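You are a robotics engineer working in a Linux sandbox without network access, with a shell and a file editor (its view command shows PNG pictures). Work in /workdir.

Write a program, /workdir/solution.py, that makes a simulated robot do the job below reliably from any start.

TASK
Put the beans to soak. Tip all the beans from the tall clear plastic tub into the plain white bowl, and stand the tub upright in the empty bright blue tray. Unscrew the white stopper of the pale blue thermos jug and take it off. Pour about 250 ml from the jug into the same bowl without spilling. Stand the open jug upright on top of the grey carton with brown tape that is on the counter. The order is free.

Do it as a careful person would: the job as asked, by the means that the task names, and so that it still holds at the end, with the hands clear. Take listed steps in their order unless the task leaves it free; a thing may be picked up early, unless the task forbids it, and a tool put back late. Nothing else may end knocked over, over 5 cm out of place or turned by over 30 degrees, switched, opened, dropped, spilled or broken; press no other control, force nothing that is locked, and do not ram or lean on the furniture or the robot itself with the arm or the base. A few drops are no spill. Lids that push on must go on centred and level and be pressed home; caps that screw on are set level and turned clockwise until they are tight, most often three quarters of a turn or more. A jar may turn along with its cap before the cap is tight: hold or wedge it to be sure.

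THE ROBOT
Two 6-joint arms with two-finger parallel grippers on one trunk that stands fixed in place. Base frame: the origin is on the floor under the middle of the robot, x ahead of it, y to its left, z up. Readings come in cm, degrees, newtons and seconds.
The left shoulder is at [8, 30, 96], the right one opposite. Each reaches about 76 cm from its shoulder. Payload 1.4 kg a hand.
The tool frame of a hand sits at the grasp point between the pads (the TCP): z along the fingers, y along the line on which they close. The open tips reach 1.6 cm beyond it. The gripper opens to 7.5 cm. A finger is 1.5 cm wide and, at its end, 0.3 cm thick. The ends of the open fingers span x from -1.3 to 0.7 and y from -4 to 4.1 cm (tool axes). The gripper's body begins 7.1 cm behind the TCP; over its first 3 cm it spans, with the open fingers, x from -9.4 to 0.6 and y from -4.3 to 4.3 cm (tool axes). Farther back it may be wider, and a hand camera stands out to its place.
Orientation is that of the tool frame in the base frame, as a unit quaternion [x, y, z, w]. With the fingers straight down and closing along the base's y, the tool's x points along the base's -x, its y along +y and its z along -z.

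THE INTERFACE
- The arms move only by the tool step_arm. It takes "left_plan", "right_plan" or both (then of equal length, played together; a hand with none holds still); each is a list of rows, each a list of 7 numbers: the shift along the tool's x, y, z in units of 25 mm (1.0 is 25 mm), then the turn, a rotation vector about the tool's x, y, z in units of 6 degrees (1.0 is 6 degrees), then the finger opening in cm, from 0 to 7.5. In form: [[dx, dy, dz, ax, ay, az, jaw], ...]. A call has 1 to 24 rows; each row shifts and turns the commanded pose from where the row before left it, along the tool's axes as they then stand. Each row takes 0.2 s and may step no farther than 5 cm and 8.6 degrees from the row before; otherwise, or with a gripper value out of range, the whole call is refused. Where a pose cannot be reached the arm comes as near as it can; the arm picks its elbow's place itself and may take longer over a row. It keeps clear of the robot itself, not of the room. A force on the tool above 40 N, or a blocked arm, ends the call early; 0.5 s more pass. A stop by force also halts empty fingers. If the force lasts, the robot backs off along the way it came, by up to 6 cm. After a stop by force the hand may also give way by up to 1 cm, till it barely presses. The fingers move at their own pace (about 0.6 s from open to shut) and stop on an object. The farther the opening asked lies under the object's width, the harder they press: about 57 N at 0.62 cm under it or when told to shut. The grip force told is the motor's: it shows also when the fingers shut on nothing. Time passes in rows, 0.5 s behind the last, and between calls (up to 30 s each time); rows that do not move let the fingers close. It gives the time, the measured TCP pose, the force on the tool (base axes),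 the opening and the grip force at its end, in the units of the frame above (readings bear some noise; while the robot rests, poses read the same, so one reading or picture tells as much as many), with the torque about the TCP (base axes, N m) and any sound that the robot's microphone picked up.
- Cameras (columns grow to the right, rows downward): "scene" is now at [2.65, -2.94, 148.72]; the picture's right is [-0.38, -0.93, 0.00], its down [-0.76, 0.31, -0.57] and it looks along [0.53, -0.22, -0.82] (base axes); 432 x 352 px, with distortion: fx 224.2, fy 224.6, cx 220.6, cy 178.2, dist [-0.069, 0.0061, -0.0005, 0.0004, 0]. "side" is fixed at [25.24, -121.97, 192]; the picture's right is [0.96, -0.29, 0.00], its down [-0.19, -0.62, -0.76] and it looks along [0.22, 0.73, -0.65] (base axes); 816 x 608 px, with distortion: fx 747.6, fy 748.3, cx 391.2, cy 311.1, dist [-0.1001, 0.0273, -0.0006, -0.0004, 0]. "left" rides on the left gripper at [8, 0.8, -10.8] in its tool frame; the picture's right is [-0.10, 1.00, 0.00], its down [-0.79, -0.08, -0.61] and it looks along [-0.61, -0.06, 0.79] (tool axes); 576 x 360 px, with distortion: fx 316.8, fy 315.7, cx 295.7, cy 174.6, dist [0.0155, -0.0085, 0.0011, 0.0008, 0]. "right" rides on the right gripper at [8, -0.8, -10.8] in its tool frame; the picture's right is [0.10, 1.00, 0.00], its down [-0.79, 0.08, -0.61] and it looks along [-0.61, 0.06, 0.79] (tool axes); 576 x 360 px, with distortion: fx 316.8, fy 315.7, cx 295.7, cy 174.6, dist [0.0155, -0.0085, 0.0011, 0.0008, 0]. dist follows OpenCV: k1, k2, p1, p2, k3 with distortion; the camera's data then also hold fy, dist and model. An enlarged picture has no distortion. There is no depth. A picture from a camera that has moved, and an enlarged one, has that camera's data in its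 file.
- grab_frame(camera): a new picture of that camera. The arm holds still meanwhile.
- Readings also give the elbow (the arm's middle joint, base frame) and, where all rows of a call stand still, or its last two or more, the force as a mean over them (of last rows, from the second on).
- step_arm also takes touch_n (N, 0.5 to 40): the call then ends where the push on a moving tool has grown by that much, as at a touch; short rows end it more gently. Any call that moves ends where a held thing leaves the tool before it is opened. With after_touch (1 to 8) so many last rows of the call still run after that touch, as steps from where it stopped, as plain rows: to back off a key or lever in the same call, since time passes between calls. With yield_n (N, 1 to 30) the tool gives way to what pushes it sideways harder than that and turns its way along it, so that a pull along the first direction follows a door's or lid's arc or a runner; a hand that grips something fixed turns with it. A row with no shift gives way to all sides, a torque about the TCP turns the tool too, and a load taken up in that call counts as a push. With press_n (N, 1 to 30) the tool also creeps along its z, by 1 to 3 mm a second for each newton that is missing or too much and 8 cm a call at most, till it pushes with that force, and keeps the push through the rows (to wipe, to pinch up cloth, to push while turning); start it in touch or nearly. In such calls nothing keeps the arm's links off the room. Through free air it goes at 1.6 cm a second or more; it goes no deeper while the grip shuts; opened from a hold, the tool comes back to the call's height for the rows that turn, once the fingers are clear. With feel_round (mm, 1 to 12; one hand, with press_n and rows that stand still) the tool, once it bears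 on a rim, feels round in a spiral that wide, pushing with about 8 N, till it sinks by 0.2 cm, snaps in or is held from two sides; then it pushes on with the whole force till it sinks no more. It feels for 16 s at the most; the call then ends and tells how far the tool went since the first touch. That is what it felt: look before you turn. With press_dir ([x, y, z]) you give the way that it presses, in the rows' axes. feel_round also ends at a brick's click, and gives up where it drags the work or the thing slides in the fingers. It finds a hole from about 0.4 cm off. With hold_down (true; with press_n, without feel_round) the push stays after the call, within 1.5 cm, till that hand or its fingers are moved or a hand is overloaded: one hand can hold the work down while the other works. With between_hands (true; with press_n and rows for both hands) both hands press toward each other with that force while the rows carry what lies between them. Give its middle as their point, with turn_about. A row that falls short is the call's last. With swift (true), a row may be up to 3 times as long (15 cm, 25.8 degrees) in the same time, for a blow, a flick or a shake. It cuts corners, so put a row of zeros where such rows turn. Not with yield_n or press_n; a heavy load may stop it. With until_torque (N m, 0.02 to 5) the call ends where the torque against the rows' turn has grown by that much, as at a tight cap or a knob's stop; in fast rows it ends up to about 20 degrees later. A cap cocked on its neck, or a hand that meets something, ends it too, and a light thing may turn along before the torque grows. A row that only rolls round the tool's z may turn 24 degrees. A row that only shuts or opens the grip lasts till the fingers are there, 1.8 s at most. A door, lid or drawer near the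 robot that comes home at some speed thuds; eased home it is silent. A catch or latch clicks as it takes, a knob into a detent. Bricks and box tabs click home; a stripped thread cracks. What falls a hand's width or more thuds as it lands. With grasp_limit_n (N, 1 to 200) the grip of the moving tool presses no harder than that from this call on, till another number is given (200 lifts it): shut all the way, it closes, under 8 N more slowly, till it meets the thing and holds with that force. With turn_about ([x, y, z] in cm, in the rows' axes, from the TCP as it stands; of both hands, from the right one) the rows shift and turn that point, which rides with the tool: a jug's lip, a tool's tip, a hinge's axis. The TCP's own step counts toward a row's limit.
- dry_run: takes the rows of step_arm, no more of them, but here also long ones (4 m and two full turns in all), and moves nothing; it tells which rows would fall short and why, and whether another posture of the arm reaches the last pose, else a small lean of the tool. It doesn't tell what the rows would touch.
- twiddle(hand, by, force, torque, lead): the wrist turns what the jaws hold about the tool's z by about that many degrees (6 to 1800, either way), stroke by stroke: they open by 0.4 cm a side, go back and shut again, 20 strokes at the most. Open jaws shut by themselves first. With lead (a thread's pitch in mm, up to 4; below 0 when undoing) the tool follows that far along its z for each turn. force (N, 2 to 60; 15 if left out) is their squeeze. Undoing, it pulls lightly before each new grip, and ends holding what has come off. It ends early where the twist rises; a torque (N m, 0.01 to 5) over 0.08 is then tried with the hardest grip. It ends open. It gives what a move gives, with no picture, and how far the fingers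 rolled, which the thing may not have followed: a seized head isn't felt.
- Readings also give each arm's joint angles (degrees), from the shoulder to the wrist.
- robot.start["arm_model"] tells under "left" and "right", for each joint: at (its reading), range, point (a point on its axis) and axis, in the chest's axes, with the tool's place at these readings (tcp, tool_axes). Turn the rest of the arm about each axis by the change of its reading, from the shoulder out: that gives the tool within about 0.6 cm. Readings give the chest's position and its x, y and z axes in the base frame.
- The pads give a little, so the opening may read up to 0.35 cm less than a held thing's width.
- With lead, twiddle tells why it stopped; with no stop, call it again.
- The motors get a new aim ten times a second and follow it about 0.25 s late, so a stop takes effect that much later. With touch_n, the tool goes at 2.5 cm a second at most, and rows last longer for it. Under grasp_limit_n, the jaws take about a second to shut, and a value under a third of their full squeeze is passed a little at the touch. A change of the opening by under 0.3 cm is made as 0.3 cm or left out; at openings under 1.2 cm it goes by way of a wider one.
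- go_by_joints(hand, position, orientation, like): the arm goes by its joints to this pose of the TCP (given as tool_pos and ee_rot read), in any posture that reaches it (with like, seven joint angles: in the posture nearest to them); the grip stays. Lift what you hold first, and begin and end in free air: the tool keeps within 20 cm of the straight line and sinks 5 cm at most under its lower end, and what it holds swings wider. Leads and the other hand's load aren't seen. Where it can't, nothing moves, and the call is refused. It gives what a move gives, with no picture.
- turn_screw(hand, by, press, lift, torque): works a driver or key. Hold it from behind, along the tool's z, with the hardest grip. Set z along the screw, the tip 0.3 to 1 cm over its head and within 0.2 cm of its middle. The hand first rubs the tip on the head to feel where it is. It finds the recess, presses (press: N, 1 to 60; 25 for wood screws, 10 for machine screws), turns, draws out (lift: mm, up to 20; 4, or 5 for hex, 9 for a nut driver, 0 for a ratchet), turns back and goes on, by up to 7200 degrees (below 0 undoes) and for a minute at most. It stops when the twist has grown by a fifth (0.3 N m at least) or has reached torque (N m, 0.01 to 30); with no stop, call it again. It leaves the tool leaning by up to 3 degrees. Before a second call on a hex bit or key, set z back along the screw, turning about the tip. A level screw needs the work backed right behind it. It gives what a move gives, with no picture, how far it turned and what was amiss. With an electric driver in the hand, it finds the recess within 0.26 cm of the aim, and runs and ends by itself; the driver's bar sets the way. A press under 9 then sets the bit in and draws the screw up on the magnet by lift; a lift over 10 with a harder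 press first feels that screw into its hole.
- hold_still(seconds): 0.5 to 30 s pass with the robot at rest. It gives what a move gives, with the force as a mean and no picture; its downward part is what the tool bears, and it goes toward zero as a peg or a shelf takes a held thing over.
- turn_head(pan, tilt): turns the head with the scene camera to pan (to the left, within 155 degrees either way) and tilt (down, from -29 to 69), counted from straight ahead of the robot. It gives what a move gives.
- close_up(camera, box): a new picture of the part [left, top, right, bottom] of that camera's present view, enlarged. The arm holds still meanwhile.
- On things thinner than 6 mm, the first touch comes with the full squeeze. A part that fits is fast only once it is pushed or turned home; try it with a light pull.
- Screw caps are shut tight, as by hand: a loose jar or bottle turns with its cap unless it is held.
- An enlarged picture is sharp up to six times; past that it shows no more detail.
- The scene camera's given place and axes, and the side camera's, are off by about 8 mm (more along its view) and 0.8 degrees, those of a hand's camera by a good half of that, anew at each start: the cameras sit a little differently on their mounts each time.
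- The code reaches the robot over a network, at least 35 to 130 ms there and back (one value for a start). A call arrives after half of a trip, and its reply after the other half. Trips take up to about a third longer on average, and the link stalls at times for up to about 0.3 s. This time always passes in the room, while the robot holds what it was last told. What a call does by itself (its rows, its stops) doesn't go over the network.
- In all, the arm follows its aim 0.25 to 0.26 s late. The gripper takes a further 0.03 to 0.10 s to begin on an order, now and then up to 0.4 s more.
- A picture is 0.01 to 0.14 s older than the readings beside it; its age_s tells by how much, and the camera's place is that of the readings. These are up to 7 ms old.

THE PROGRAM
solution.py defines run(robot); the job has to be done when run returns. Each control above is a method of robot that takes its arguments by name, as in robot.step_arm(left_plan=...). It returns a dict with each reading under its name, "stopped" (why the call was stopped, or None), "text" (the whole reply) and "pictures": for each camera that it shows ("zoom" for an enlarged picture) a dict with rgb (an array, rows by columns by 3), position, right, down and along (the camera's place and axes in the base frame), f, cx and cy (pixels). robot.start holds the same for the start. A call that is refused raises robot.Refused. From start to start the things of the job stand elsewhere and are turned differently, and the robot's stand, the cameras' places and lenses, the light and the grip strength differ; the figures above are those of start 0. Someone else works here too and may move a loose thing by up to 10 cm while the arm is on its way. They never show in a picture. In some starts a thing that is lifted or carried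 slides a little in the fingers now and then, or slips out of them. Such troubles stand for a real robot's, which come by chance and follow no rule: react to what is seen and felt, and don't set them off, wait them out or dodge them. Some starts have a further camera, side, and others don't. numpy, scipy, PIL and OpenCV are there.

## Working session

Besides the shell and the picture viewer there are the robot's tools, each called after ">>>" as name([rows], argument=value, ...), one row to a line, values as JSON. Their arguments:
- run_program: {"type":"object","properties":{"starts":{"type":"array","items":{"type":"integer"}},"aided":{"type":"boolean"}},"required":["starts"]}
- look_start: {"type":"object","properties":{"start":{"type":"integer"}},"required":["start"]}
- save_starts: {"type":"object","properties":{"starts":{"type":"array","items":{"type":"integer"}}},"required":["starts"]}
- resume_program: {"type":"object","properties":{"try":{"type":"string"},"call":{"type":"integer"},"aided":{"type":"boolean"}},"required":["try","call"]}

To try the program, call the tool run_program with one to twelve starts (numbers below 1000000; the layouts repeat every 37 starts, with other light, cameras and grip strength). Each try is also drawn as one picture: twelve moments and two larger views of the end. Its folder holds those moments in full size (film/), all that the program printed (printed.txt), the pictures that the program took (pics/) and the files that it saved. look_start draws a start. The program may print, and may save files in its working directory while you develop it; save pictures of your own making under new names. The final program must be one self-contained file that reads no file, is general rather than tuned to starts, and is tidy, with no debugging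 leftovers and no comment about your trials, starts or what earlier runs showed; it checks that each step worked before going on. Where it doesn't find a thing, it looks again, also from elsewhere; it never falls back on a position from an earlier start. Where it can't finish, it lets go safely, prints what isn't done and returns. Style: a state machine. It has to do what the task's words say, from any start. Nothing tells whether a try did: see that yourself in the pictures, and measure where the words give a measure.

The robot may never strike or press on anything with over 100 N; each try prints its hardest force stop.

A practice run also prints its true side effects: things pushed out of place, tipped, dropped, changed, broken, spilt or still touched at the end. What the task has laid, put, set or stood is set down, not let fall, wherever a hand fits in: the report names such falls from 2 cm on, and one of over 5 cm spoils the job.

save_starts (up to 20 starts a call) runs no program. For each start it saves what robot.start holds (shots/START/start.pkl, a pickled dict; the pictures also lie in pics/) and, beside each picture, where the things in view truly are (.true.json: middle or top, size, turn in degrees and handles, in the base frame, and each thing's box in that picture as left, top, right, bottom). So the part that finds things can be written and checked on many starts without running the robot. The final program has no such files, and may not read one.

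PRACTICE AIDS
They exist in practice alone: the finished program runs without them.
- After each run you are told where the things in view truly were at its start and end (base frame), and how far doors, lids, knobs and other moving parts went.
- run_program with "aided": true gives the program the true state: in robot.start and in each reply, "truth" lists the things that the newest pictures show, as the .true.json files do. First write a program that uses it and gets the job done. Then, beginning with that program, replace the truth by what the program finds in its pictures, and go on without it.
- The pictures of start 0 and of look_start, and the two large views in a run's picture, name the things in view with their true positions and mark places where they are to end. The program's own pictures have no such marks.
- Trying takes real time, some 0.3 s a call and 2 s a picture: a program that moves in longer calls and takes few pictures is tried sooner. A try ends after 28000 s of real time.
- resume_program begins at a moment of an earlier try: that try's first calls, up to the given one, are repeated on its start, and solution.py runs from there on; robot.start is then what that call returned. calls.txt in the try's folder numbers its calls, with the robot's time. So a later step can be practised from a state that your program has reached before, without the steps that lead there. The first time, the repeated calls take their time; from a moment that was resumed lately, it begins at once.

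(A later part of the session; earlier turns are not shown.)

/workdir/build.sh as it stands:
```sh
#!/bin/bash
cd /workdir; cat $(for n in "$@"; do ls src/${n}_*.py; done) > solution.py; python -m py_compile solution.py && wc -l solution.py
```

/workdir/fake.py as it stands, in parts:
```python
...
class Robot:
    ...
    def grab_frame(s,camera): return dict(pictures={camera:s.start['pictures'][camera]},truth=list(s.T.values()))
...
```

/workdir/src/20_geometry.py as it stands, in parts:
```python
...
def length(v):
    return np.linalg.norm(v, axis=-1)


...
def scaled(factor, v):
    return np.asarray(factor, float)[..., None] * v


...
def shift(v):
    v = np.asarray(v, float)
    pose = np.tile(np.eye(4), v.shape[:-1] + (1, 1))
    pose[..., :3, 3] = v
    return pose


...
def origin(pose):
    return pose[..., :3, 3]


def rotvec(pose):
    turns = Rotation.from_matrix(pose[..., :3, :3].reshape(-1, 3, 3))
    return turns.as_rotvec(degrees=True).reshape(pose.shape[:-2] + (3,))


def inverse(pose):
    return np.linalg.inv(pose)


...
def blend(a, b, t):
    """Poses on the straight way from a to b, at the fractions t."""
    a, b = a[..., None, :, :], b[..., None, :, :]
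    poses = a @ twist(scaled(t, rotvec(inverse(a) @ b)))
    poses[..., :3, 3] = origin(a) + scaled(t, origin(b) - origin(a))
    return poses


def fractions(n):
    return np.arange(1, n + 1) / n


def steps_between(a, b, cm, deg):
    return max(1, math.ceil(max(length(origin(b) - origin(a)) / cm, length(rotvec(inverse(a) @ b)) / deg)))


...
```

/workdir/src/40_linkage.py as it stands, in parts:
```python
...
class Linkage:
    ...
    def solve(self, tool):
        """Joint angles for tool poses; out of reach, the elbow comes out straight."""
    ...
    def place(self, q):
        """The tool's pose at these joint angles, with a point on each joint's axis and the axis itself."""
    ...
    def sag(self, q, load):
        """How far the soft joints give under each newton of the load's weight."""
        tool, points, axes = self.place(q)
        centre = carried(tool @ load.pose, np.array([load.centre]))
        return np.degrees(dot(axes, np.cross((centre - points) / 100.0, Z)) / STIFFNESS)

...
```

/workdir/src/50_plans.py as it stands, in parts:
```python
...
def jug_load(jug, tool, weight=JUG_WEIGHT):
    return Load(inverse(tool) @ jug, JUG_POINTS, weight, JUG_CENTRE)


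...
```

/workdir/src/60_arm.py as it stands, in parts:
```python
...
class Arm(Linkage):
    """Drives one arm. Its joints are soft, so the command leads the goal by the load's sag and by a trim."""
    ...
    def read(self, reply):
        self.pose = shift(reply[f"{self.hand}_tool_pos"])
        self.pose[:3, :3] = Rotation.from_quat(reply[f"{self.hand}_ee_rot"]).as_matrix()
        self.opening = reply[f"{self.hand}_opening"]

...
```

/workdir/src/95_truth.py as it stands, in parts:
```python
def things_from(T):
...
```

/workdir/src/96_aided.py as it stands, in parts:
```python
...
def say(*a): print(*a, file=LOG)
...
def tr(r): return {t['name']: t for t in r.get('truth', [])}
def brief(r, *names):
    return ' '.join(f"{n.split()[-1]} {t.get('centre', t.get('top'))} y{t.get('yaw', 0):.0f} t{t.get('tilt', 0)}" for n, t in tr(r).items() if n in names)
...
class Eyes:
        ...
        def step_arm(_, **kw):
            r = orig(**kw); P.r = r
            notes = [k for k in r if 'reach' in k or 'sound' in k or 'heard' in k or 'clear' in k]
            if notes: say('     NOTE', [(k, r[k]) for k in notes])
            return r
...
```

```bash
cd /workdir && cat src/60_arm.py src/80_job.py src/95_truth.py src/96_aided.py src/97_exp.py
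```

```text
# ---------------------------------------------------------------- driving an arm

class Arm(Linkage):
    """Drives one arm. Its joints are soft, so the command leads the goal by the load's sag and by a trim."""

    def __init__(self, robot, hand):
        super().__init__(hand)
        self.robot = robot
        self.read(robot.start)
        self.command = self.goal = self.pose
        self.trim = np.zeros(6)
        self.load = NO_LOAD
        self.jaw = WIDE_JAW
        self.squeeze = None
        self.home = aim((15.0, 62.0 * self.side, 112.0), 72.0 * self.side, 30.0)

    def read(self, reply):
        self.pose = shift(reply[f"{self.hand}_tool_pos"])
        self.pose[:3, :3] = Rotation.from_quat(reply[f"{self.hand}_ee_rot"]).as_matrix()
        self.opening = reply[f"{self.hand}_opening"]

    @property
    def held(self):
        """The pose of what the hand holds."""
        return self.pose @ self.load.pose

    def follow(self, goals, share=1.0):
        """Go through the goals, one a row, bearing that share of the load's weight."""
        goals = np.asarray(goals)
        q = self.solve(goals)
        q = q + scaled(self.load.weight * np.asarray(share), self.sag(q, self.load)) + self.trim
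        rows = []
        for target in self.place(np.clip(q, JOINT_LOW, JOINT_HIGH))[0]:
            for pose in blend(self.command, target, fractions(steps_between(self.command, target, 4.8, 8.4))):
                step = inverse(self.command) @ pose
                rows.append([float(v) for v in (*origin(step) / 2.5, *rotvec(step) / 6.0, self.jaw)])
                self.command = pose
        self.goal = goals[-1]
        options = {"grasp_limit_n": self.squeeze} if self.squeeze else {}
        self.squeeze = None
        for first in range(0, len(rows), 24):
            reply = self.robot.step_arm(**{f"{self.hand}_plan": rows[first:first + 24]}, **options)
            self.read(reply)
            if reply["stopped"]:
                self.command = self.goal = self.pose
                raise Setback(f"the {self.hand} arm was stopped: {reply['stopped']}")

    def glide(self, goal, cm=1.5, deg=4.0):
        self.follow(blend(self.goal, goal, fractions(steps_between(self.goal, goal, cm, deg))))

    def travel(self, goal, solids):
        path = self.route(self.goal, goal, solids + FURNITURE, self.jaw, self.load)
        self.follow(path if self.load.weight else path[::-2][::-1])

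    def miss(self):
        return length(origin(self.pose) - origin(self.goal))

    def settle(self, within=0.3, tries=3):
        """Trim the command until the tool rests at its goal."""
        for _ in range(tries):
            if self.miss() < within and length(rotvec(inverse(self.pose) @ self.goal)) < 5.0 * within:
                return
            self.trim = np.clip(self.trim + self.solve(self.goal) - self.solve(self.pose), -4.0, 4.0)
            self.follow([self.goal])

    def relax(self, share=1.0, times=1):
        """Stop pushing against what the hand holds or touches."""
        for _ in range(times):
            self.follow([self.pose], share)

    def set_jaw(self, jaw, squeeze=None):
        self.jaw, self.squeeze = jaw, squeeze
        self.follow([self.goal] * 3)

    def lift(self, load, rise):
        """Take up a load and raise it. Its weight is found from how far the arm stays behind."""
        self.load = load
        goal = shift(rise * Z) @ self.goal
        self.follow(blend(self.goal, goal, fractions(8)), fractions(8))
        give = np.radians(self.sag(self.solve(goal), load)) ** 2 @ STIFFNESS * 100.0
        for _ in range(6):
            wanted, reached = carried(np.stack([goal, self.pose]) @ load.pose, np.array([load.centre]))[:, 0, 2]
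            if abs(wanted - reached) < 0.4:
                break
            load.weight = float(np.clip(load.weight + (wanted - reached) / give, 0.1, 15.0))
            self.follow([goal] * 2)
        self.settle(0.4, 2)

    def land(self, goal):
        """Lower the load on to what is under the goal, and take the hand's push and pull off it."""
        self.glide(shift(1.5 * Z) @ goal)
        self.settle(0.4, 2)
        self.glide(shift(0.3 * Z) @ goal, 0.4)
        self.follow([self.goal] * 8, 1.0 - fractions(8))
        self.load = replace(self.load, weight=0.0)
        for depth in (0.8, 1.8, 2.8):
            self.glide(shift(-depth * Z) @ goal, 0.5)
            if origin(self.pose)[2] - origin(self.goal)[2] > 0.7:
                break
        self.relax(times=2)

    def release(self, jaw):
        self.load = NO_LOAD
        self.set_jaw(jaw)


# ---------------------------------------------------------------- the job

class Job:
    """The state machine. Each state does one step, checks it, and returns the next state."""

    def __init__(self, robot):
        self.robot = robot
        self.left, self.right = Arm(robot, "left"), Arm(robot, "right")
        self.holder = self.turner = self.tipper = None
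        self.eyes = Eyes(robot)
        self.things = {}

    def solids(self, arm, *skip):
        """What the arm has to keep clear of: the things but those named, and the other arm."""
        other = self.left if arm is self.right else self.right
        things = [s for name, thing in self.things.items() if name not in skip for s in solids_of(name, thing)]
        return things + (other.as_solids(other.pose, other.opening) if other.goal is not other.home else [])

    def park(self, arm):
        if arm.goal is not arm.home:
            arm.travel(arm.home, self.solids(arm))
            arm.goal = arm.home

    def close_in(self, arm, name, part, grasp, jaw, rise=1.0):
        """Bring the open hand to the grasp, steering by its own camera."""
        thing = self.things[name]
        arm.jaw = jaw
        arm.travel(backed(grasp, STAND_OFF, rise), self.solids(arm))
        for back in (3.5, 0.0):
            arm.settle()
            seen = self.eyes.sight(arm, part, thing)
            grasp = shift(seen.at - thing.at) @ grasp
            self.things[name] = thing = seen
            arm.glide(backed(grasp, back), 1.0)
        arm.settle(0.3, 1)
        self.eyes.sight(arm, part, thing)

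    def unfold(self):
        self.things = self.eyes.survey()
        for arm in (self.left, self.right):
            self.park(arm)
        return self.survey

    def survey(self):
        self.things = self.eyes.survey()
        costs = []
        for arm in (self.left, self.right):
            load = jug_load(np.eye(4), handle_grasp(arm, np.eye(4)), JUG_WEIGHT + 1.0)
            solids = self.solids(arm, "jug")
            costs.append(pour_options(arm, load, self.things["bowl"], solids, self.eyes.head)[1].min()
                         + carton_options(arm, replace(load, weight=10.5), self.things["carton"], solids)[1].min())
        self.holder, self.turner = (self.left, self.right)[::1 if costs[0] < costs[1] + 0.3 else -1]
        return self.turn_jug

    def turn_jug(self):
        arm, jug, solids = self.holder, self.things["jug"], self.solids(self.holder, "jug")
        if hold_cost(arm, self.turner, jug.at[None], np.array([jug.yaw]), solids)[0] < 1.2:
            return self.hold_jug
        grasp, path = plan_jug_move(arm, self.turner, jug, solids, self.eyes.bare)
        self.close_in(arm, "jug", "knob", grasp, KNOB_JAW)
        arm.set_jaw(0.0, 200)
        arm.relax()
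        jug = self.things["jug"]
        arm.lift(jug_load(jug.pose, arm.pose, 9.0), 1.5)
        path = shift(scaled(np.linspace(1.0, 0.0, len(path)), jug.at + 1.5 * Z - origin(path[0]))) @ path
        tools = arm.load.tool_at(path)
        n = steps_between(tools[0], tools[1], 1.2, 4.0) + 1
        arm.follow(blend(tools[:-1], tools[1:], fractions(n)).reshape(-1, 4, 4))
        arm.land(shift(-1.5 * Z) @ tools[-1])
        self.things["jug"] = Thing(origin(arm.held) * (1, 1, 0) + COUNTER * Z, bearing(arm.held[:3, 0]))
        arm.release(KNOB_JAW)
        arm.glide(backed(arm.goal, 6.0, 2.0))
        self.park(arm)
        self.things = self.eyes.survey()
        return self.turn_jug

    def hold_jug(self):
        arm = self.holder
        self.close_in(arm, "jug", "handle", handle_grasp(arm, self.things["jug"].pose), HANDLE_JAW)
        arm.set_jaw(0.0, 200)
        arm.relax(times=3)
        return self.unscrew

    def unscrew(self):
        arm, jug = self.turner, self.things["jug"]
        pitch, first, last = plan_strokes(arm, jug.at, self.solids(arm, "jug") + solids_of("jug", jug)[3:])
        middle = (first + last) / 2
        self.close_in(arm, "jug", "knob", knob_grasp(jug.at, middle, pitch), KNOB_JAW)
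        foot, self.things["jug"] = self.things["jug"].at, jug
        t = fractions(math.ceil((last - first) / 7.0))
        start = middle
        for stroke in range(16):
            arm.set_jaw(2.5, 200)
            gripped = arm.pose
            arm.follow(knob_grasp(foot + scaled(2.5 * t, Z), start + t * (last - start), pitch))
            if origin(arm.pose)[2] - origin(gripped)[2] > 1.3:
                break
            foot = foot + (last - start) / 900.0 * Z
            arm.follow([knob_grasp(foot, last, pitch)])
            arm.set_jaw(KNOB_JAW)
            arm.follow(knob_grasp(foot, last + t * (first - last), pitch))
            arm.settle(0.4, 1)
            start = first
        else:
            raise Setback("the stopper does not come loose")
        stopper = shift(foot + (KNOB_TOP - STOPPER_HEIGHT) * Z)
        arm.load = Load(inverse(knob_grasp(foot, last, pitch)) @ stopper, STOPPER_POINTS)
        arm.follow(knob_grasp(foot + scaled(2.5 + 2.5 * fractions(6), Z), last - 30.0 * fractions(6), pitch))
        return self.stow_stopper

    def stow_stopper(self):
        arm = self.turner
        self.eyes.sight(arm, "held", self.things["jug"])
        goal = plan_stopper_place(arm, arm.load, self.solids(arm), self.eyes.bare)
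        arm.travel(backed(goal, 0.0, 5.0), self.solids(arm))
        arm.land(goal)
        self.things["stopper"] = Thing(origin(arm.held) * (1, 1, 0) + COUNTER * Z)
        arm.release(WIDE_JAW)
        arm.glide(backed(arm.goal, 4.0, 4.0))
        self.park(arm)
        return self.pour_water

    def pour_water(self):
        arm = self.holder
        self.things.update({n: t for n, t in self.eyes.survey().items() if n != "jug"})
        arm.lift(jug_load(self.things.pop("jug").pose, arm.pose, 9.0), 2.5)
        paths, costs = pour_options(arm, arm.load, self.things["bowl"], self.solids(arm), self.eyes.head)
        path = paths[cheapest(costs, "the jug does not reach the bowl")]
        self.eyes.water(self.things["bowl"], arm)
        arm.travel(path[0], self.solids(arm))
        arm.settle(0.5, 2)
        pour_experiment(self, arm, path)
        return self.place_jug

    def place_jug(self):
        arm = self.holder
        tools, costs = carton_options(arm, arm.load, self.things["carton"], self.solids(arm))
        goal = tools[cheapest(costs, "the jug does not reach the carton")]
        arm.travel(backed(goal, 0.0, 4.0), self.solids(arm))
        self.eyes.survey()
        arm.land(goal)
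        arm.relax(times=2)
        self.things["jug"] = Thing(origin(arm.held), bearing(arm.held[:3, 0]))
        arm.release(HANDLE_JAW)
        arm.glide(backed(arm.goal, STAND_OFF), 1.0)
        self.park(arm)
        return self.take_tub

    def take_tub(self):
        self.things.update(self.eyes.survey())
        solids = self.solids(self.left, "tub")
        uses = [lambda arm, load: tipping_options(arm, load, self.things["bowl"], solids),
                lambda arm, load: tray_options(arm, load, self.things["tray"], solids)]
        arm, grasp = plan_tub_grasp((self.right, self.left), self.things["tub"], uses, solids)
        self.tipper = arm
        self.close_in(arm, "tub", "tub", grasp, WIDE_JAW, 2.0)
        arm.set_jaw(0.0, 20)
        arm.set_jaw(0.0)
        arm.relax()
        tub = shift(self.things.pop("tub").at) @ spin(Z, yaw_of(arm.pose))
        arm.load = tub_load(tub, arm.pose)
        arm.glide(backed(arm.goal, 0.0, 4.0), 1.0)
        self.eyes.sight(arm, "held", None)
        return self.tip_beans

    def tip_beans(self):
        arm = self.tipper
        paths, costs = tipping_options(arm, arm.load, self.things["bowl"], self.solids(arm))
        path = paths[cheapest(costs, "the tub does not reach the bowl")]
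        arm.travel(path[0], self.solids(arm))
        arm.settle(0.4, 2)
        self.eyes.water(self.things["bowl"], arm)
        for a, b in zip(path, path[1:]):
            arm.follow(blend(a, b, fractions(5)))
            self.eyes.sight(arm, "held", None)
        arm.follow([arm.goal] * 8)
        self.eyes.sight(arm, "held", None)
        self.eyes.water(self.things["bowl"], arm)
        arm.load.weight = 0.3
        arm.follow(blend(path[:0:-1], path[-2::-1], fractions(2)).reshape(-1, 4, 4))
        return self.place_tub

    def place_tub(self):
        arm = self.tipper
        paths, costs = tray_options(arm, arm.load, self.things["tray"], self.solids(arm))
        path = paths[cheapest(costs, "the tub does not reach the tray")]
        arm.travel(path[0], self.solids(arm))
        arm.settle(0.4, 2)
        self.eyes.survey()
        self.eyes.sight(arm, "held", None)
        arm.glide(path[1])
        arm.land(path[2])
        self.things["tub"] = Thing(origin(arm.held))
        arm.release(WIDE_JAW)
        arm.glide(backed(arm.goal, 6.0, 3.0), 1.0)
        self.park(arm)
        self.eyes.survey()
        return None

    def run(self):
        state = self.unfold
        while state:
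            state = state()


def run(robot):
    Job(robot).run()
def things_from(T):
    out = {}
    foot = lambda t: np.array([*t.get('centre', t.get('top'))[:2], COUNTER])
    for name, key in (('bean tub', 'tub'), ('noodle bowl', 'bowl'), ('spare straw carton', 'carton'), ('blue tray', 'tray')):
        if name in T: out[key] = Thing(foot(T[name]), T[name].get('yaw', 0.0))
    if 'thermos jug' in T:
        j = T['thermos jug']; out['jug'] = Thing(foot(j) - 3.0 * heading(j['yaw']), wrap(j['yaw'] + 180.0))
        out['jug'].at[2] = j['centre'][2] - 12.1
    return out
import pickle, traceback, time, os
np.set_printoptions(precision=2, suppress=True, linewidth=220)
LOG = open('log.txt', 'w', buffering=1)
def say(*a): print(*a, file=LOG)
JOB = []
def keep(tag, r, **extra):
    keep.n = getattr(keep, 'n', 0) + 1
    os.makedirs('data', exist_ok=True)
    pic = dict(next(iter(r['pictures'].values()))); rgb = pic.pop('rgb')
    pic['png'] = cv2.imencode('.png', rgb)[1].tobytes()
    job = JOB[0]
    pickle.dump(dict(tag=tag, pic=pic, truth=r.get('truth'), left=job.left.pose, right=job.right.pose, jaws=(job.left.opening, job.right.opening),
                     things={n: (t.at, t.yaw) for n, t in job.things.items()}, **extra), open(f'data/{keep.n:03d}_{tag}.pkl', 'wb'))
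def tr(r): return {t['name']: t for t in r.get('truth', [])}
def brief(r, *names):
    return ' '.join(f"{n.split()[-1]} {t.get('centre', t.get('top'))} y{t.get('yaw', 0):.0f} t{t.get('tilt', 0)}" for n, t in tr(r).items() if n in names)
def box_of(pic, p, half):
    d = np.array(p, float) - pic['position']
    x, y, z = d @ pic['right'], d @ pic['down'], d @ pic['along']
    r2 = (x * x + y * y) / z / z; k = 1 + pic['dist'][0] * r2 + pic['dist'][1] * r2 * r2
    u, v, h = pic['cx'] + pic['f'] * x / z * k, pic['cy'] + pic['fy'] * y / z * k, pic['f'] * half / z
    H, W = pic['rgb'].shape[:2]
    b = [int(max(0, u - h)), int(max(0, v - h)), int(min(W, u + h)), int(min(H, v + h))]
    return b if b[2] - b[0] > 10 and b[3] - b[1] > 10 else None
class Eyes:
    def __init__(self, robot):
        self.robot = robot; self.scene = robot.start['pictures']['scene']; self.head = np.array(self.scene['position']); self.n = 0
    def truth(self):
        return self.robot.grab_frame(camera='side')
    def survey(self):
        self.n += 1
        r = self.robot.grab_frame(camera='scene'); keep('survey', r); self.scene = r['pictures']['scene']
        T = tr(self.truth()); T.update(tr(r)); out = things_from(T)
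        say('   survey', ' '.join(f'{n} {t.at} {t.yaw:.0f}' for n, t in out.items()), brief(r, 'thermos stopper'))
        if self.n in (2, 3):
            for n, t in out.items():
                b = box_of(self.scene, t.at + (13 if n == 'jug' else 5) * Z, {'jug': 20, 'tub': 11, 'bowl': 14}.get(n, 23))
                if b: keep('zoom_' + n, self.robot.close_up(camera='scene', box=b))
        return out
    def bare(self, at, r): return np.ones(len(at), bool)
    def sight(self, arm, part, thing):
        r = self.robot.grab_frame(camera=arm.hand); keep(f'{arm.hand}_{part}', r, load=arm.load.pose)
        say('   sight', part, brief(r, 'thermos jug', 'thermos stopper') if part in ('knob', 'handle') else brief(r, 'bean tub', 'thermos stopper'))
        if part == 'held': return
        seen = things_from(tr(r)).get('tub' if part == 'tub' else 'jug')
        return seen or thing
    def water(self, bowl, arm):
        r = self.robot.close_up(camera='scene', box=box_of(self.scene, bowl.at + 6 * Z, 12)); keep('water', r, held=arm.held)
        say('   water', keep.n, 'tilt read %.1f' % np.degrees(np.arccos(arm.held[2, 2])), brief(r, 'thermos jug', 'bean tub'))
def pour_experiment(job, arm, path):
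    def at(th):
        k = min(int((th - 45) // 5), len(path) - 2); return blend(path[k], path[k + 1], np.array([(th - 45) / 5 - k]))[0]
    last = 45
    for th in [50, 55, 60, 63, 66, 69, 72, 74, 76, 78, 80, 82, 84, 86]:
        arm.follow([at(t) for t in np.linspace(last, th, 3)[1:]]); last = th
        job.eyes.water(job.things['bowl'], arm)
    arm.follow([at(t) for t in np.arange(last, 44.9, -4)] + [at(45)])
    job.eyes.water(job.things['bowl'], arm)
    arm.lift(arm.load, 0.0) if False else arm.settle(0.5, 2)
_follow = Arm.follow
def follow(self, goals, share=1.0):
    orig = self.robot.step_arm
    class P:
        def step_arm(_, **kw):
            r = orig(**kw); P.r = r
            notes = [k for k in r if 'reach' in k or 'sound' in k or 'heard' in k or 'clear' in k]
            if notes: say('     NOTE', [(k, r[k]) for k in notes])
            return r
    robot, self.robot = self.robot, P()
    try: _follow(self, goals, share)
    finally:
        self.robot = robot
        lag = self.solve(self.command) - self.solve(self.pose)
        say(f"[{P.r['t']:.1f}] {self.hand[0]} n{len(goals)} at {origin(self.pose)} err {origin(self.pose) - origin(self.goal)} {np.round(rotvec(self.pose @ inverse(self.goal)), 1)} lag {np.round(lag, 1)} W {self.load.weight:.1f} op {self.opening} F {P.r[self.hand + '_wrist_force']}")
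Arm.follow = follow
def run(robot):
    job = Job(robot); JOB.append(job); state = job.unfold
    try:
        while state:
            say('==', state.__name__); state = state()
    except Exception:
        say(traceback.format_exc()); print(traceback.format_exc()[-300:])
def run(robot):
    L = Arm(robot, 'left'); L.jaw = 0.0
    def step(goal, f, **opt):
        q = L.solve(goal); q = q - f * L.sag(q, L.load); target = L.place(q)[0]; rows = []
        for pose in blend(L.command, target, fractions(steps_between(L.command, target, 2.5, 5))):
            s = inverse(L.command) @ pose; rows.append([float(v) for v in (*origin(s) / 2.5, *rotvec(s) / 6.0, 0.0)]); L.command = pose
        r = robot.step_arm(left_plan=rows, **opt); L.read(r)
        return r, f"f{f:.1f} lag {np.round(L.solve(L.command) - L.solve(L.pose), 1)} d{length(origin(L.command) - origin(L.pose)):.1f} r{length(rotvec(inverse(L.command) @ L.pose)):.0f} F{r['left_wrist_force']} T{r['left_wrist_torque']}"
    def setup(p, yaw, pitch, roll):
        T = aim(np.array(p, float), yaw, pitch) @ spin(Z, roll); pts = hand_points(0.0); w = carried(T, pts); k = np.argmin(w[:, 2])
        T = shift((85.3 - w[k, 2]) * Z) @ T; up = shift(5 * Z) @ T
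        r = robot.go_by_joints(hand='left', position=origin(up).tolist(), orientation=Rotation.from_matrix(up[:3, :3]).as_quat().tolist())
        L.command = up; L.load = Load(np.eye(4), NO_LOAD.points, 0, tuple(pts[k])); step(T, 0); return T, pts[k]
    def clear():
        L.command = L.pose; L.load = NO_LOAD; step(shift(7 * Z) @ L.pose, 0)
    step(shift(8 * Z) @ L.pose, 0) if origin(L.pose)[2] < 95 else None
    top = None
    for name, a, f0 in (('cam0', ([56, 38, 0], 8, 10, 0), 10), ('tip swing', ([44, 44, 0], 65, 40, 0), 16), ('cam roll', ([56, 38, 0], 8, 10, 48), 9)):
        T, c = setup(*a); say(name, c); prev = ''
        for f in np.arange(f0, 37, 1.2):
            r, txt = step(T, f)
            if r['stopped']: say('  ok ', prev); say('  bad', txt, r['stopped'][:70]); break
            prev = txt
        else: say('  never', prev)
        clear(); top = f
    for opt in (dict(yield_n=30), dict(swift=True), dict(touch_n=40), dict(until_torque=5), dict(press_n=1, press_dir=[0, 0, 1])):
        T, c = setup([56, 38, 0], 8, 10, 48); step(T, top * .7)
        try:
            r, txt = step(T, top * 1.25, **opt); say(opt, txt, (r['stopped'] or '')[:70])
            if not r['stopped']:
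                r, txt = step(T, top * 1.27, **opt); say('   again', txt, (r['stopped'] or '')[:70])
        except robot.Refused as e: say(opt, 'refused', e)
        clear()
```

```bash
cd /workdir && cat lg.py dd.py && ls runs | tail -8 && ls runs/011_start0 && grep -n "" runs/011_start0/log.txt | tail -32 | cut -c1-220; tail -8 runs/011_start0/calls.txt | cut -c1-200
```

```text
import sys,re
# lg.py run state [state..] : compact log of these states
run=sys.argv[1]; want=sys.argv[2:]; on=not want
for l in open(f'/workdir/runs/{run}/log.txt'):
    if l.startswith('=='): on=(not want) or l.split()[1] in want
    if on and not l.startswith('  File') and not l.startswith('    ') or (on and 'NOTE' in l):
        l=re.sub(r'(\d+\.\d)\d',r'\1',l); l=re.sub(r'\s+',' ',l).replace('[ ','[').replace(' ]',']').replace('-0. ','0 ').replace('0. ','0 ')
        print(l[:200])
import pickle,glob,cv2,numpy as np
def rd(f):
    d=pickle.load(open(f,'rb')); d['pic']['rgb']=cv2.imdecode(np.frombuffer(d['pic'].pop('png'),np.uint8),1); d['T']={t['name']:t for t in d['truth'] or []}; d['f']=f; return d
def bgr(f): return rd(f)['pic']['rgb'][:,:,::-1].copy()
008_start0
009_start0
010_start0
011_start0
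011_start1
011_start14
011_start21
012_start2
calls.txt
data
film
film.png
log.txt
pics
printed.txt
solution.py
105:[146.9] l n4 at [38.97 30.14 89.49] err [-0.03  0.14 -0.19] [ 0.2 -0.2  0.1] lag [ 0.   0.2 -0.   0.2 -0.4 -0. ] W 0.0 op 2.5 F [2.8, 1.0, 2.4]
106:[149.1] l n8 at [38.96 30.1  89.47] err [-0.04  0.1  -0.21] [ 0.2 -0.   0. ] lag [-0.   0.2  0.1  0.1 -0.4 -0. ] W 0.0 op 2.5 F [0.4, 0.2, 0.9]
107:[150.3] l n3 at [38.98 30.03 88.57] err [-0.02  0.03 -0.01] [ 0.3 -0.2 -0. ] lag [-0.2  0.6  0.2 -0.2 -0.5 -0.1] W 0.0 op 2.5 F [-0.9, 1.2, 2.3]
108:[151.3] l n2 at [38.96 30.02 87.45] err [-0.04  0.02 -0.13] [ 0.1 -0.2  0. ] lag [-0.2  0.3 -0.   0.3 -0.4 -0.2] W 0.0 op 2.5 F [-0.3, 1.3, 3.1]
109:[152.4] l n2 at [38.99 30.08 86.49] err [-0.01  0.08 -0.09] [ 0.1 -0.2  0. ] lag [-0.   0.3  0.2  0.1 -0.3 -0.1] W 0.0 op 2.5 F [-0.5, 1.1, 3.3]
110:[153.2] l n1 at [38.94 30.16 86.38] err [-0.05  0.08 -0.11] [-0.   0.2  0.1] lag [-0.   0.3  0.4 -0.5 -0.3 -0.2] W 0.0 op 2.5 F [0.2, -0.9, 3.0]
111:[154.0] l n1 at [38.87 30.16 86.23] err [-0.07  0.   -0.15] [-0.1  0.1 -0.1] lag [-0.1  0.2  0.3 -0.3 -0.2 -0.2] W 0.0 op 2.5 F [0.5, -1.0, 2.1]
112:[155.4] l n3 at [38.85 30.17 86.12] err [-0.09  0.01 -0.26] [-0.   0.1 -0.2] lag [-0.  -0.1  0.1  0.  -0.1 -0. ] W 0.0 op 7.48 F [-0.2, -2.0, 0.9]
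113:[156.8] l n4 at [35.16 32.02 89.65] err [-0.31 -0.13 -0.73] [-0.4  0.9  0. ] lag [-0.2 -0.4 -0.5  0.3 -0.3 -0.3] W 0.0 op 7.48 F [1.8, -1.8, -3.1]
114:[161.5] l n20 at [ 14.72  61.83 111.16] err [-0.28 -0.17 -0.84] [-0.7  0.6 -0.8] lag [ 0.7  0.8 -1.1 -0.2  0.9  0.9] W 0.0 op 7.48 F [-1.5, -2.8, -4.6]
115:== pour_water
116:   survey tub [ 39.2 -58.2  85. ] 23 bowl [ 48.4 -33.1  85. ] -16 carton [67.1  8.  85. ] -101 tray [ 86.9 -23.8  85. ] 86 jug [42.77 -1.21 85.  ] 141 stopper [42.7, -1.3, 109.3] y-39 t0
117:[164.1] r n8 at [51.46 -7.85 96.77] err [-0.13  0.02 -2.  ] [-1.2  2.6 -0.7] lag [-0.  -3.6 -3.2 -7.  -2.3  5.4] W 9.0 op 1.53 F [2.0, 0.2, -11.3]
118:[165.1] r n2 at [51.43 -7.94 97.19] err [-0.16 -0.07 -1.58] [-1.2  2.5 -0.7] lag [ 0.1 -3.7 -3.7 -9.6 -2.8  6.9] W 11.7 op 1.53 F [1.8, 0.0, -13.8]
119:[166.6] r n2 at [51.51 -8.41 96.63] err [0. 0. 0.] [-0. -0. -0.] lag [0. 0. 0. 0. 0. 0.] W 13.8 op 1.55 F [0.1, -0.5, -2.2]
120:Traceback (most recent call last):
121:  File "solution.py", line 983, in run
122:    say('==', state.__name__); state = state()
123:                                       ~~~~~^^
124:  File "solution.py", line 813, in pour_water
125:    arm.lift(jug_load(self.things.pop("jug").pose, arm.pose, 9.0), 2.5)
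126:    ~~~~~~~~^^^^^^^^^^^^^^^^^^^^^^^^^^^^^^^^^^^^^^^^^^^^^^^^^^^^^^^^^^^
127:  File "solution.py", line 667, in lift
128:    self.follow([goal] * 2)
129:    ~~~~~~~~~~~^^^^^^^^^^^^
130:  File "solution.py", line 973, in follow
131:    try: _follow(self, goals, share)
132:         ~~~~~~~^^^^^^^^^^^^^^^^^^^^
133:  File "solution.py", line 627, in follow
134:    raise Setback(f"the {self.hand} arm was stopped: {reply['stopped']}")
135:<run_path>.Setback: the right arm was stopped: stopped in row 2 (right hand): the arm was blocked; the commanded pose is now the measured one
136:
122 155.4 s step_arm
123 156.8 s step_arm
124 161.5 s step_arm
125 161.6 s grab_frame
126 161.7 s grab_frame
127 164.1 s step_arm
128 165.1 s step_arm
129 166.6 s step_arm
```

```bash
cd /workdir && cat > src/97_exp.py <<'EOF'
def run(robot):
    A = Arm(robot, 'right'); A.jaw = 0.0
    r = robot.grab_frame(camera='side'); jug = things_from(tr(r))['jug']
    base = A.pose; A.load = jug_load(jug.pose, base, 0.0)
    def step(goals, W, **opt):
        goals = np.asarray(goals); q = A.solve(goals); q = q + scaled(W, A.sag(q, A.load)); rows = []
        for target in A.place(q)[0]:
            for pose in blend(A.command, target, fractions(steps_between(A.command, target, 4.8, 8.4))):
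                s = inverse(A.command) @ pose; rows.append([float(v) for v in (*origin(s) / 2.5, *rotvec(s) / 6.0, 0.0)]); A.command = pose
        r = robot.step_arm(right_plan=rows, **opt); A.read(r)
        say(f"[{r['t']:.1f}] {opt} W{np.max(W):.1f} err {origin(A.pose) - origin(goals[-1])} {np.round(rotvec(A.pose @ inverse(goals[-1])), 1)} lag {np.round(A.solve(A.command) - A.solve(A.pose), 1)} d{length(origin(A.command) - origin(A.pose)):.1f} F{r['right_wrist_force']} T{r['right_wrist_torque']}", (r['stopped'] or '')[:60])
        if r['stopped']: A.command = A.pose
        return r['stopped']
    def show():
        say('    ', brief(robot.grab_frame(camera='side'), 'thermos jug'))
    for opt in ({}, dict(swift=True), dict(until_torque=5)):
        up = shift(3 * Z) @ base
        if step(blend(base, up, fractions(10)), 13.0 * fractions(10), **opt): continue
        show()
        for W in (13.0, 14.0, 15.0):
            if step([up] * 2, np.array([W, W]), **opt): break
        else:
            show()
            step(blend(up, base, fractions(10)), 15.0 * (1 - fractions(10)), **opt)
        show()
EOF
./build.sh 10 20 30 40 50 60 80 95 96 97
```

```text
1010 solution.py
```

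>>> resume_program(try="011_start0", call=126, aided=true)

```text
start 0: the program ran to its end; ended at 186 s after 23 calls; force stops 0; side effects: thermos is still touched; picture: runs/013_start0/film.png
truly, at the start (base frame, cm): bean tub middle [39.2, -58.2, 90.5], turned 23.0 degrees; noodle bowl middle [48.4, -33.1, 89.2], turned -16.0 degrees; blue tray top [86.9, -23.8, 85.3], turned 86.0 degrees; thermos jug middle [45.4, 3.0, 97.1], turned 108.0 degrees; spare straw carton middle [67.1, 8.0, 89.5], turned -101.0 degrees; bag drawer middle [50.7, 54.0, 70.5], slid to 0.0 (shut 0.0, open 33.0); sponge middle [62.0, 53.0, 86.6]; tool drawer middle [50.6, -53.8, 70.4], slid to 0.0 (shut 0.0, open 33.0); stock drawer middle [50.6, 2.7, 70.4], slid to 0.0 (shut 0.0, open 33.0); thermos stopper middle [46.3, 0.2, 109.3], turned 108.0 degrees; kettle switch middle [61.6, -60.2, 88.8], turned to 0.0 degrees (shut 0.0, open 14.0)
truly, at the end (base frame, cm): bean tub middle [39.2, -58.2, 90.5], turned 23.0 degrees; noodle bowl middle [48.4, -33.1, 89.2], turned -16.0 degrees; blue tray top [86.9, -23.8, 85.3], turned 86.0 degrees; thermos jug middle [44.7, -3.2, 97.1], turned -37.0 degrees; spare straw carton middle [67.1, 8.0, 89.5], turned -101.0 degrees; thermos stopper middle [42.3, -1.4, 109.3], turned -37.0 degrees; stock drawer middle [50.6, 2.7, 70.4], slid to 0.0 (shut 0.0, open 33.0); blue tray middle [86.9, -23.8, 88.7], turned 86.0 degrees; wiping cloth middle [38.1, 81.6, 86.5], its own corners [[35.0, 78.1, 85.3], [29.4, 86.3, 86.4], [40.9, 93.8, 86.6], [39.4, 74.0, 87.4]], 48% lying open; large preserved egg middle [48.8, 70.4, 92.5], turned -95.0 degrees; large preserved egg middle [49.3, 75.8, 92.5], turned 85.0 degrees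; large preserved egg middle [49.7, 81.2, 92.5], turned -96.0 degrees; small preserved egg middle [48.5, 76.8, 87.2], turned 89.0 degrees
truly, parts that move: bag drawer slides from 0 (shut) to 330 (open) mm: 0 at the start, 0 to 0 on the way, 0 at the end; tool drawer slides from 0 (shut) to 330 (open) mm: 0 at the start, 0 to 0 on the way, 0 at the end; stock drawer slides from 0 (shut) to 330 (open) mm: 0 at the start, 0 to 0 on the way, 0 at the end; kettle switch turns from 0 (shut) to 14 (open) degrees: 0 at the start, 0 to 0 on the way, 0 at the end
```

```bash
cd /workdir && cut -c1-230 runs/013_start0/log.txt
```

```text
[164.5] {} W13.0 err [ 0.15 -0.09 -0.9 ] [-0.6  1.1 -1. ] lag [-0.2 -4.7 -3.4 -8.9 -3.4  6.7] d10.0 F[0.5, 0.6, -14.5] T[-0.75, -1.06, -0.08] 
     jug [45.2, -3.2, 98.8] y-40 t2
[165.6] {} W13.0 err [ 0.16 -0.1  -0.88] [-0.5  1.1 -1. ] lag [-0.2 -4.8 -3.3 -8.9 -3.2  6.6] d10.0 F[-0.2, 0.4, -15.5] T[-0.72, -1.08, -0.05] 
[166.6] {} W14.0 err [ 0.18 -0.12 -0.51] [-0.1  1.  -1.2] lag [-0.1 -4.7 -3.5 -9.7 -3.5  6.7] d10.3 F[1.2, 1.0, -15.3] T[-0.8, -1.02, -0.07] 
[167.6] {} W15.0 err [0.34 0.04 0.18] [ 0.6  0.2 -1. ] lag [-0.1 -4.8 -3.3 -9.9 -3.4  6.7] d10.3 F[0.4, 0.1, -14.6] T[-0.76, -1.0, -0.08] 
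     jug [45.3, -3.0, 99.8] y-40 t0
[170.4] {} W13.5 err [ 0.09 -0.17  0.07] [-0.5  0.2  0. ] lag [ 0.2  0.2  0.5 -1.4  0.2  0.5] d0.2 F[-1.3, -2.5, 3.5] T[0.24, -0.06, 0.3] 
     jug [45.1, -3.3, 97.2] y-39 t1
[173.1] {'swift': True} W13.0 err [ 0.2  -0.33 -0.69] [-0.4  0.7 -1.2] lag [ 0.1 -4.5 -3.6 -8.6 -3.2  6.7] d9.8 F[-2.3, 0.3, -13.0] T[-0.82, -1.08, -0.09] 
     jug [45.1, -3.3, 99.0] y-40 t1
[174.2] {'swift': True} W13.0 err [ 0.2  -0.25 -0.65] [-0.4  0.7 -1. ] lag [ 0.  -4.5 -3.4 -8.7 -3.1  6.7] d9.8 F[0.1, 0.8, -14.4] T[-0.72, -1.12, -0.07] 
[175.3] {'swift': True} W14.0 err [ 0.24 -0.2  -0.48] [-0.3  0.5 -1. ] lag [-0.  -4.7 -3.5 -9.5 -3.3  7.2] d10.3 F[0.6, -0.5, -15.5] T[-0.74, -1.06, -0.07] 
[176.8] {'swift': True} W15.0 err [ 0.1  -1.12 -2.49] [-4.2  2.5 -2. ] lag [  0.3  -5.5  -4.  -14.   -4.9  10.9] d13.2 F[1.2, -1.5, -2.8] T[-0.29, -0.83, -0.04] stopped in row 2 (right hand): the arm was blocked; the comm
     jug [45.2, -4.2, 97.5] y-40 t4
[179.5] {'until_torque': 5} W13.0 err [0.14 0.23 1.56] [ 4.3 -1.1  0.3] lag [ 0.5 -3.7 -3.7 -4.  -0.7  2.5] d7.5 F[0.0, 0.1, -14.2] T[-0.78, -1.02, -0.11] 
     jug [44.9, -3.0, 101.4] y-37 t5
[180.7] {'until_torque': 5} W13.0 err [0.15 0.23 1.57] [ 4.2 -1.2  0.2] lag [ 0.5 -3.7 -3.7 -4.1 -0.9  2.6] d7.5 F[0.1, 0.6, -15.2] T[-0.77, -1.04, -0.09] 
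[181.7] {'until_torque': 5} W14.0 err [0.23 0.31 2.3 ] [ 4.9 -1.9  0.5] lag [ 0.6 -3.7 -3.5 -4.3 -0.6  2.6] d7.5 F[0.3, 1.6, -14.8] T[-0.75, -1.1, -0.13] 
[182.7] {'until_torque': 5} W15.0 err [0.35 0.45 2.93] [ 5.5 -2.4  0.7] lag [ 0.5 -3.8 -3.2 -4.7 -0.6  2.7] d7.6 F[-1.4, 0.1, -16.7] T[-0.74, -1.08, -0.11] 
     jug [45.1, -2.9, 102.7] y-37 t7
[185.4] {'until_torque': 5} W13.5 err [-0.22  0.25  0.07] [0.2 0.4 0.8] lag [-0.1  0.2  0.2 -0.6  0.7 -0.1] d0.3 F[-1.4, -1.3, -0.9] T[-0.62, -0.45, 0.01] 
     jug [44.7, -3.2, 97.1] y-37 t0
```

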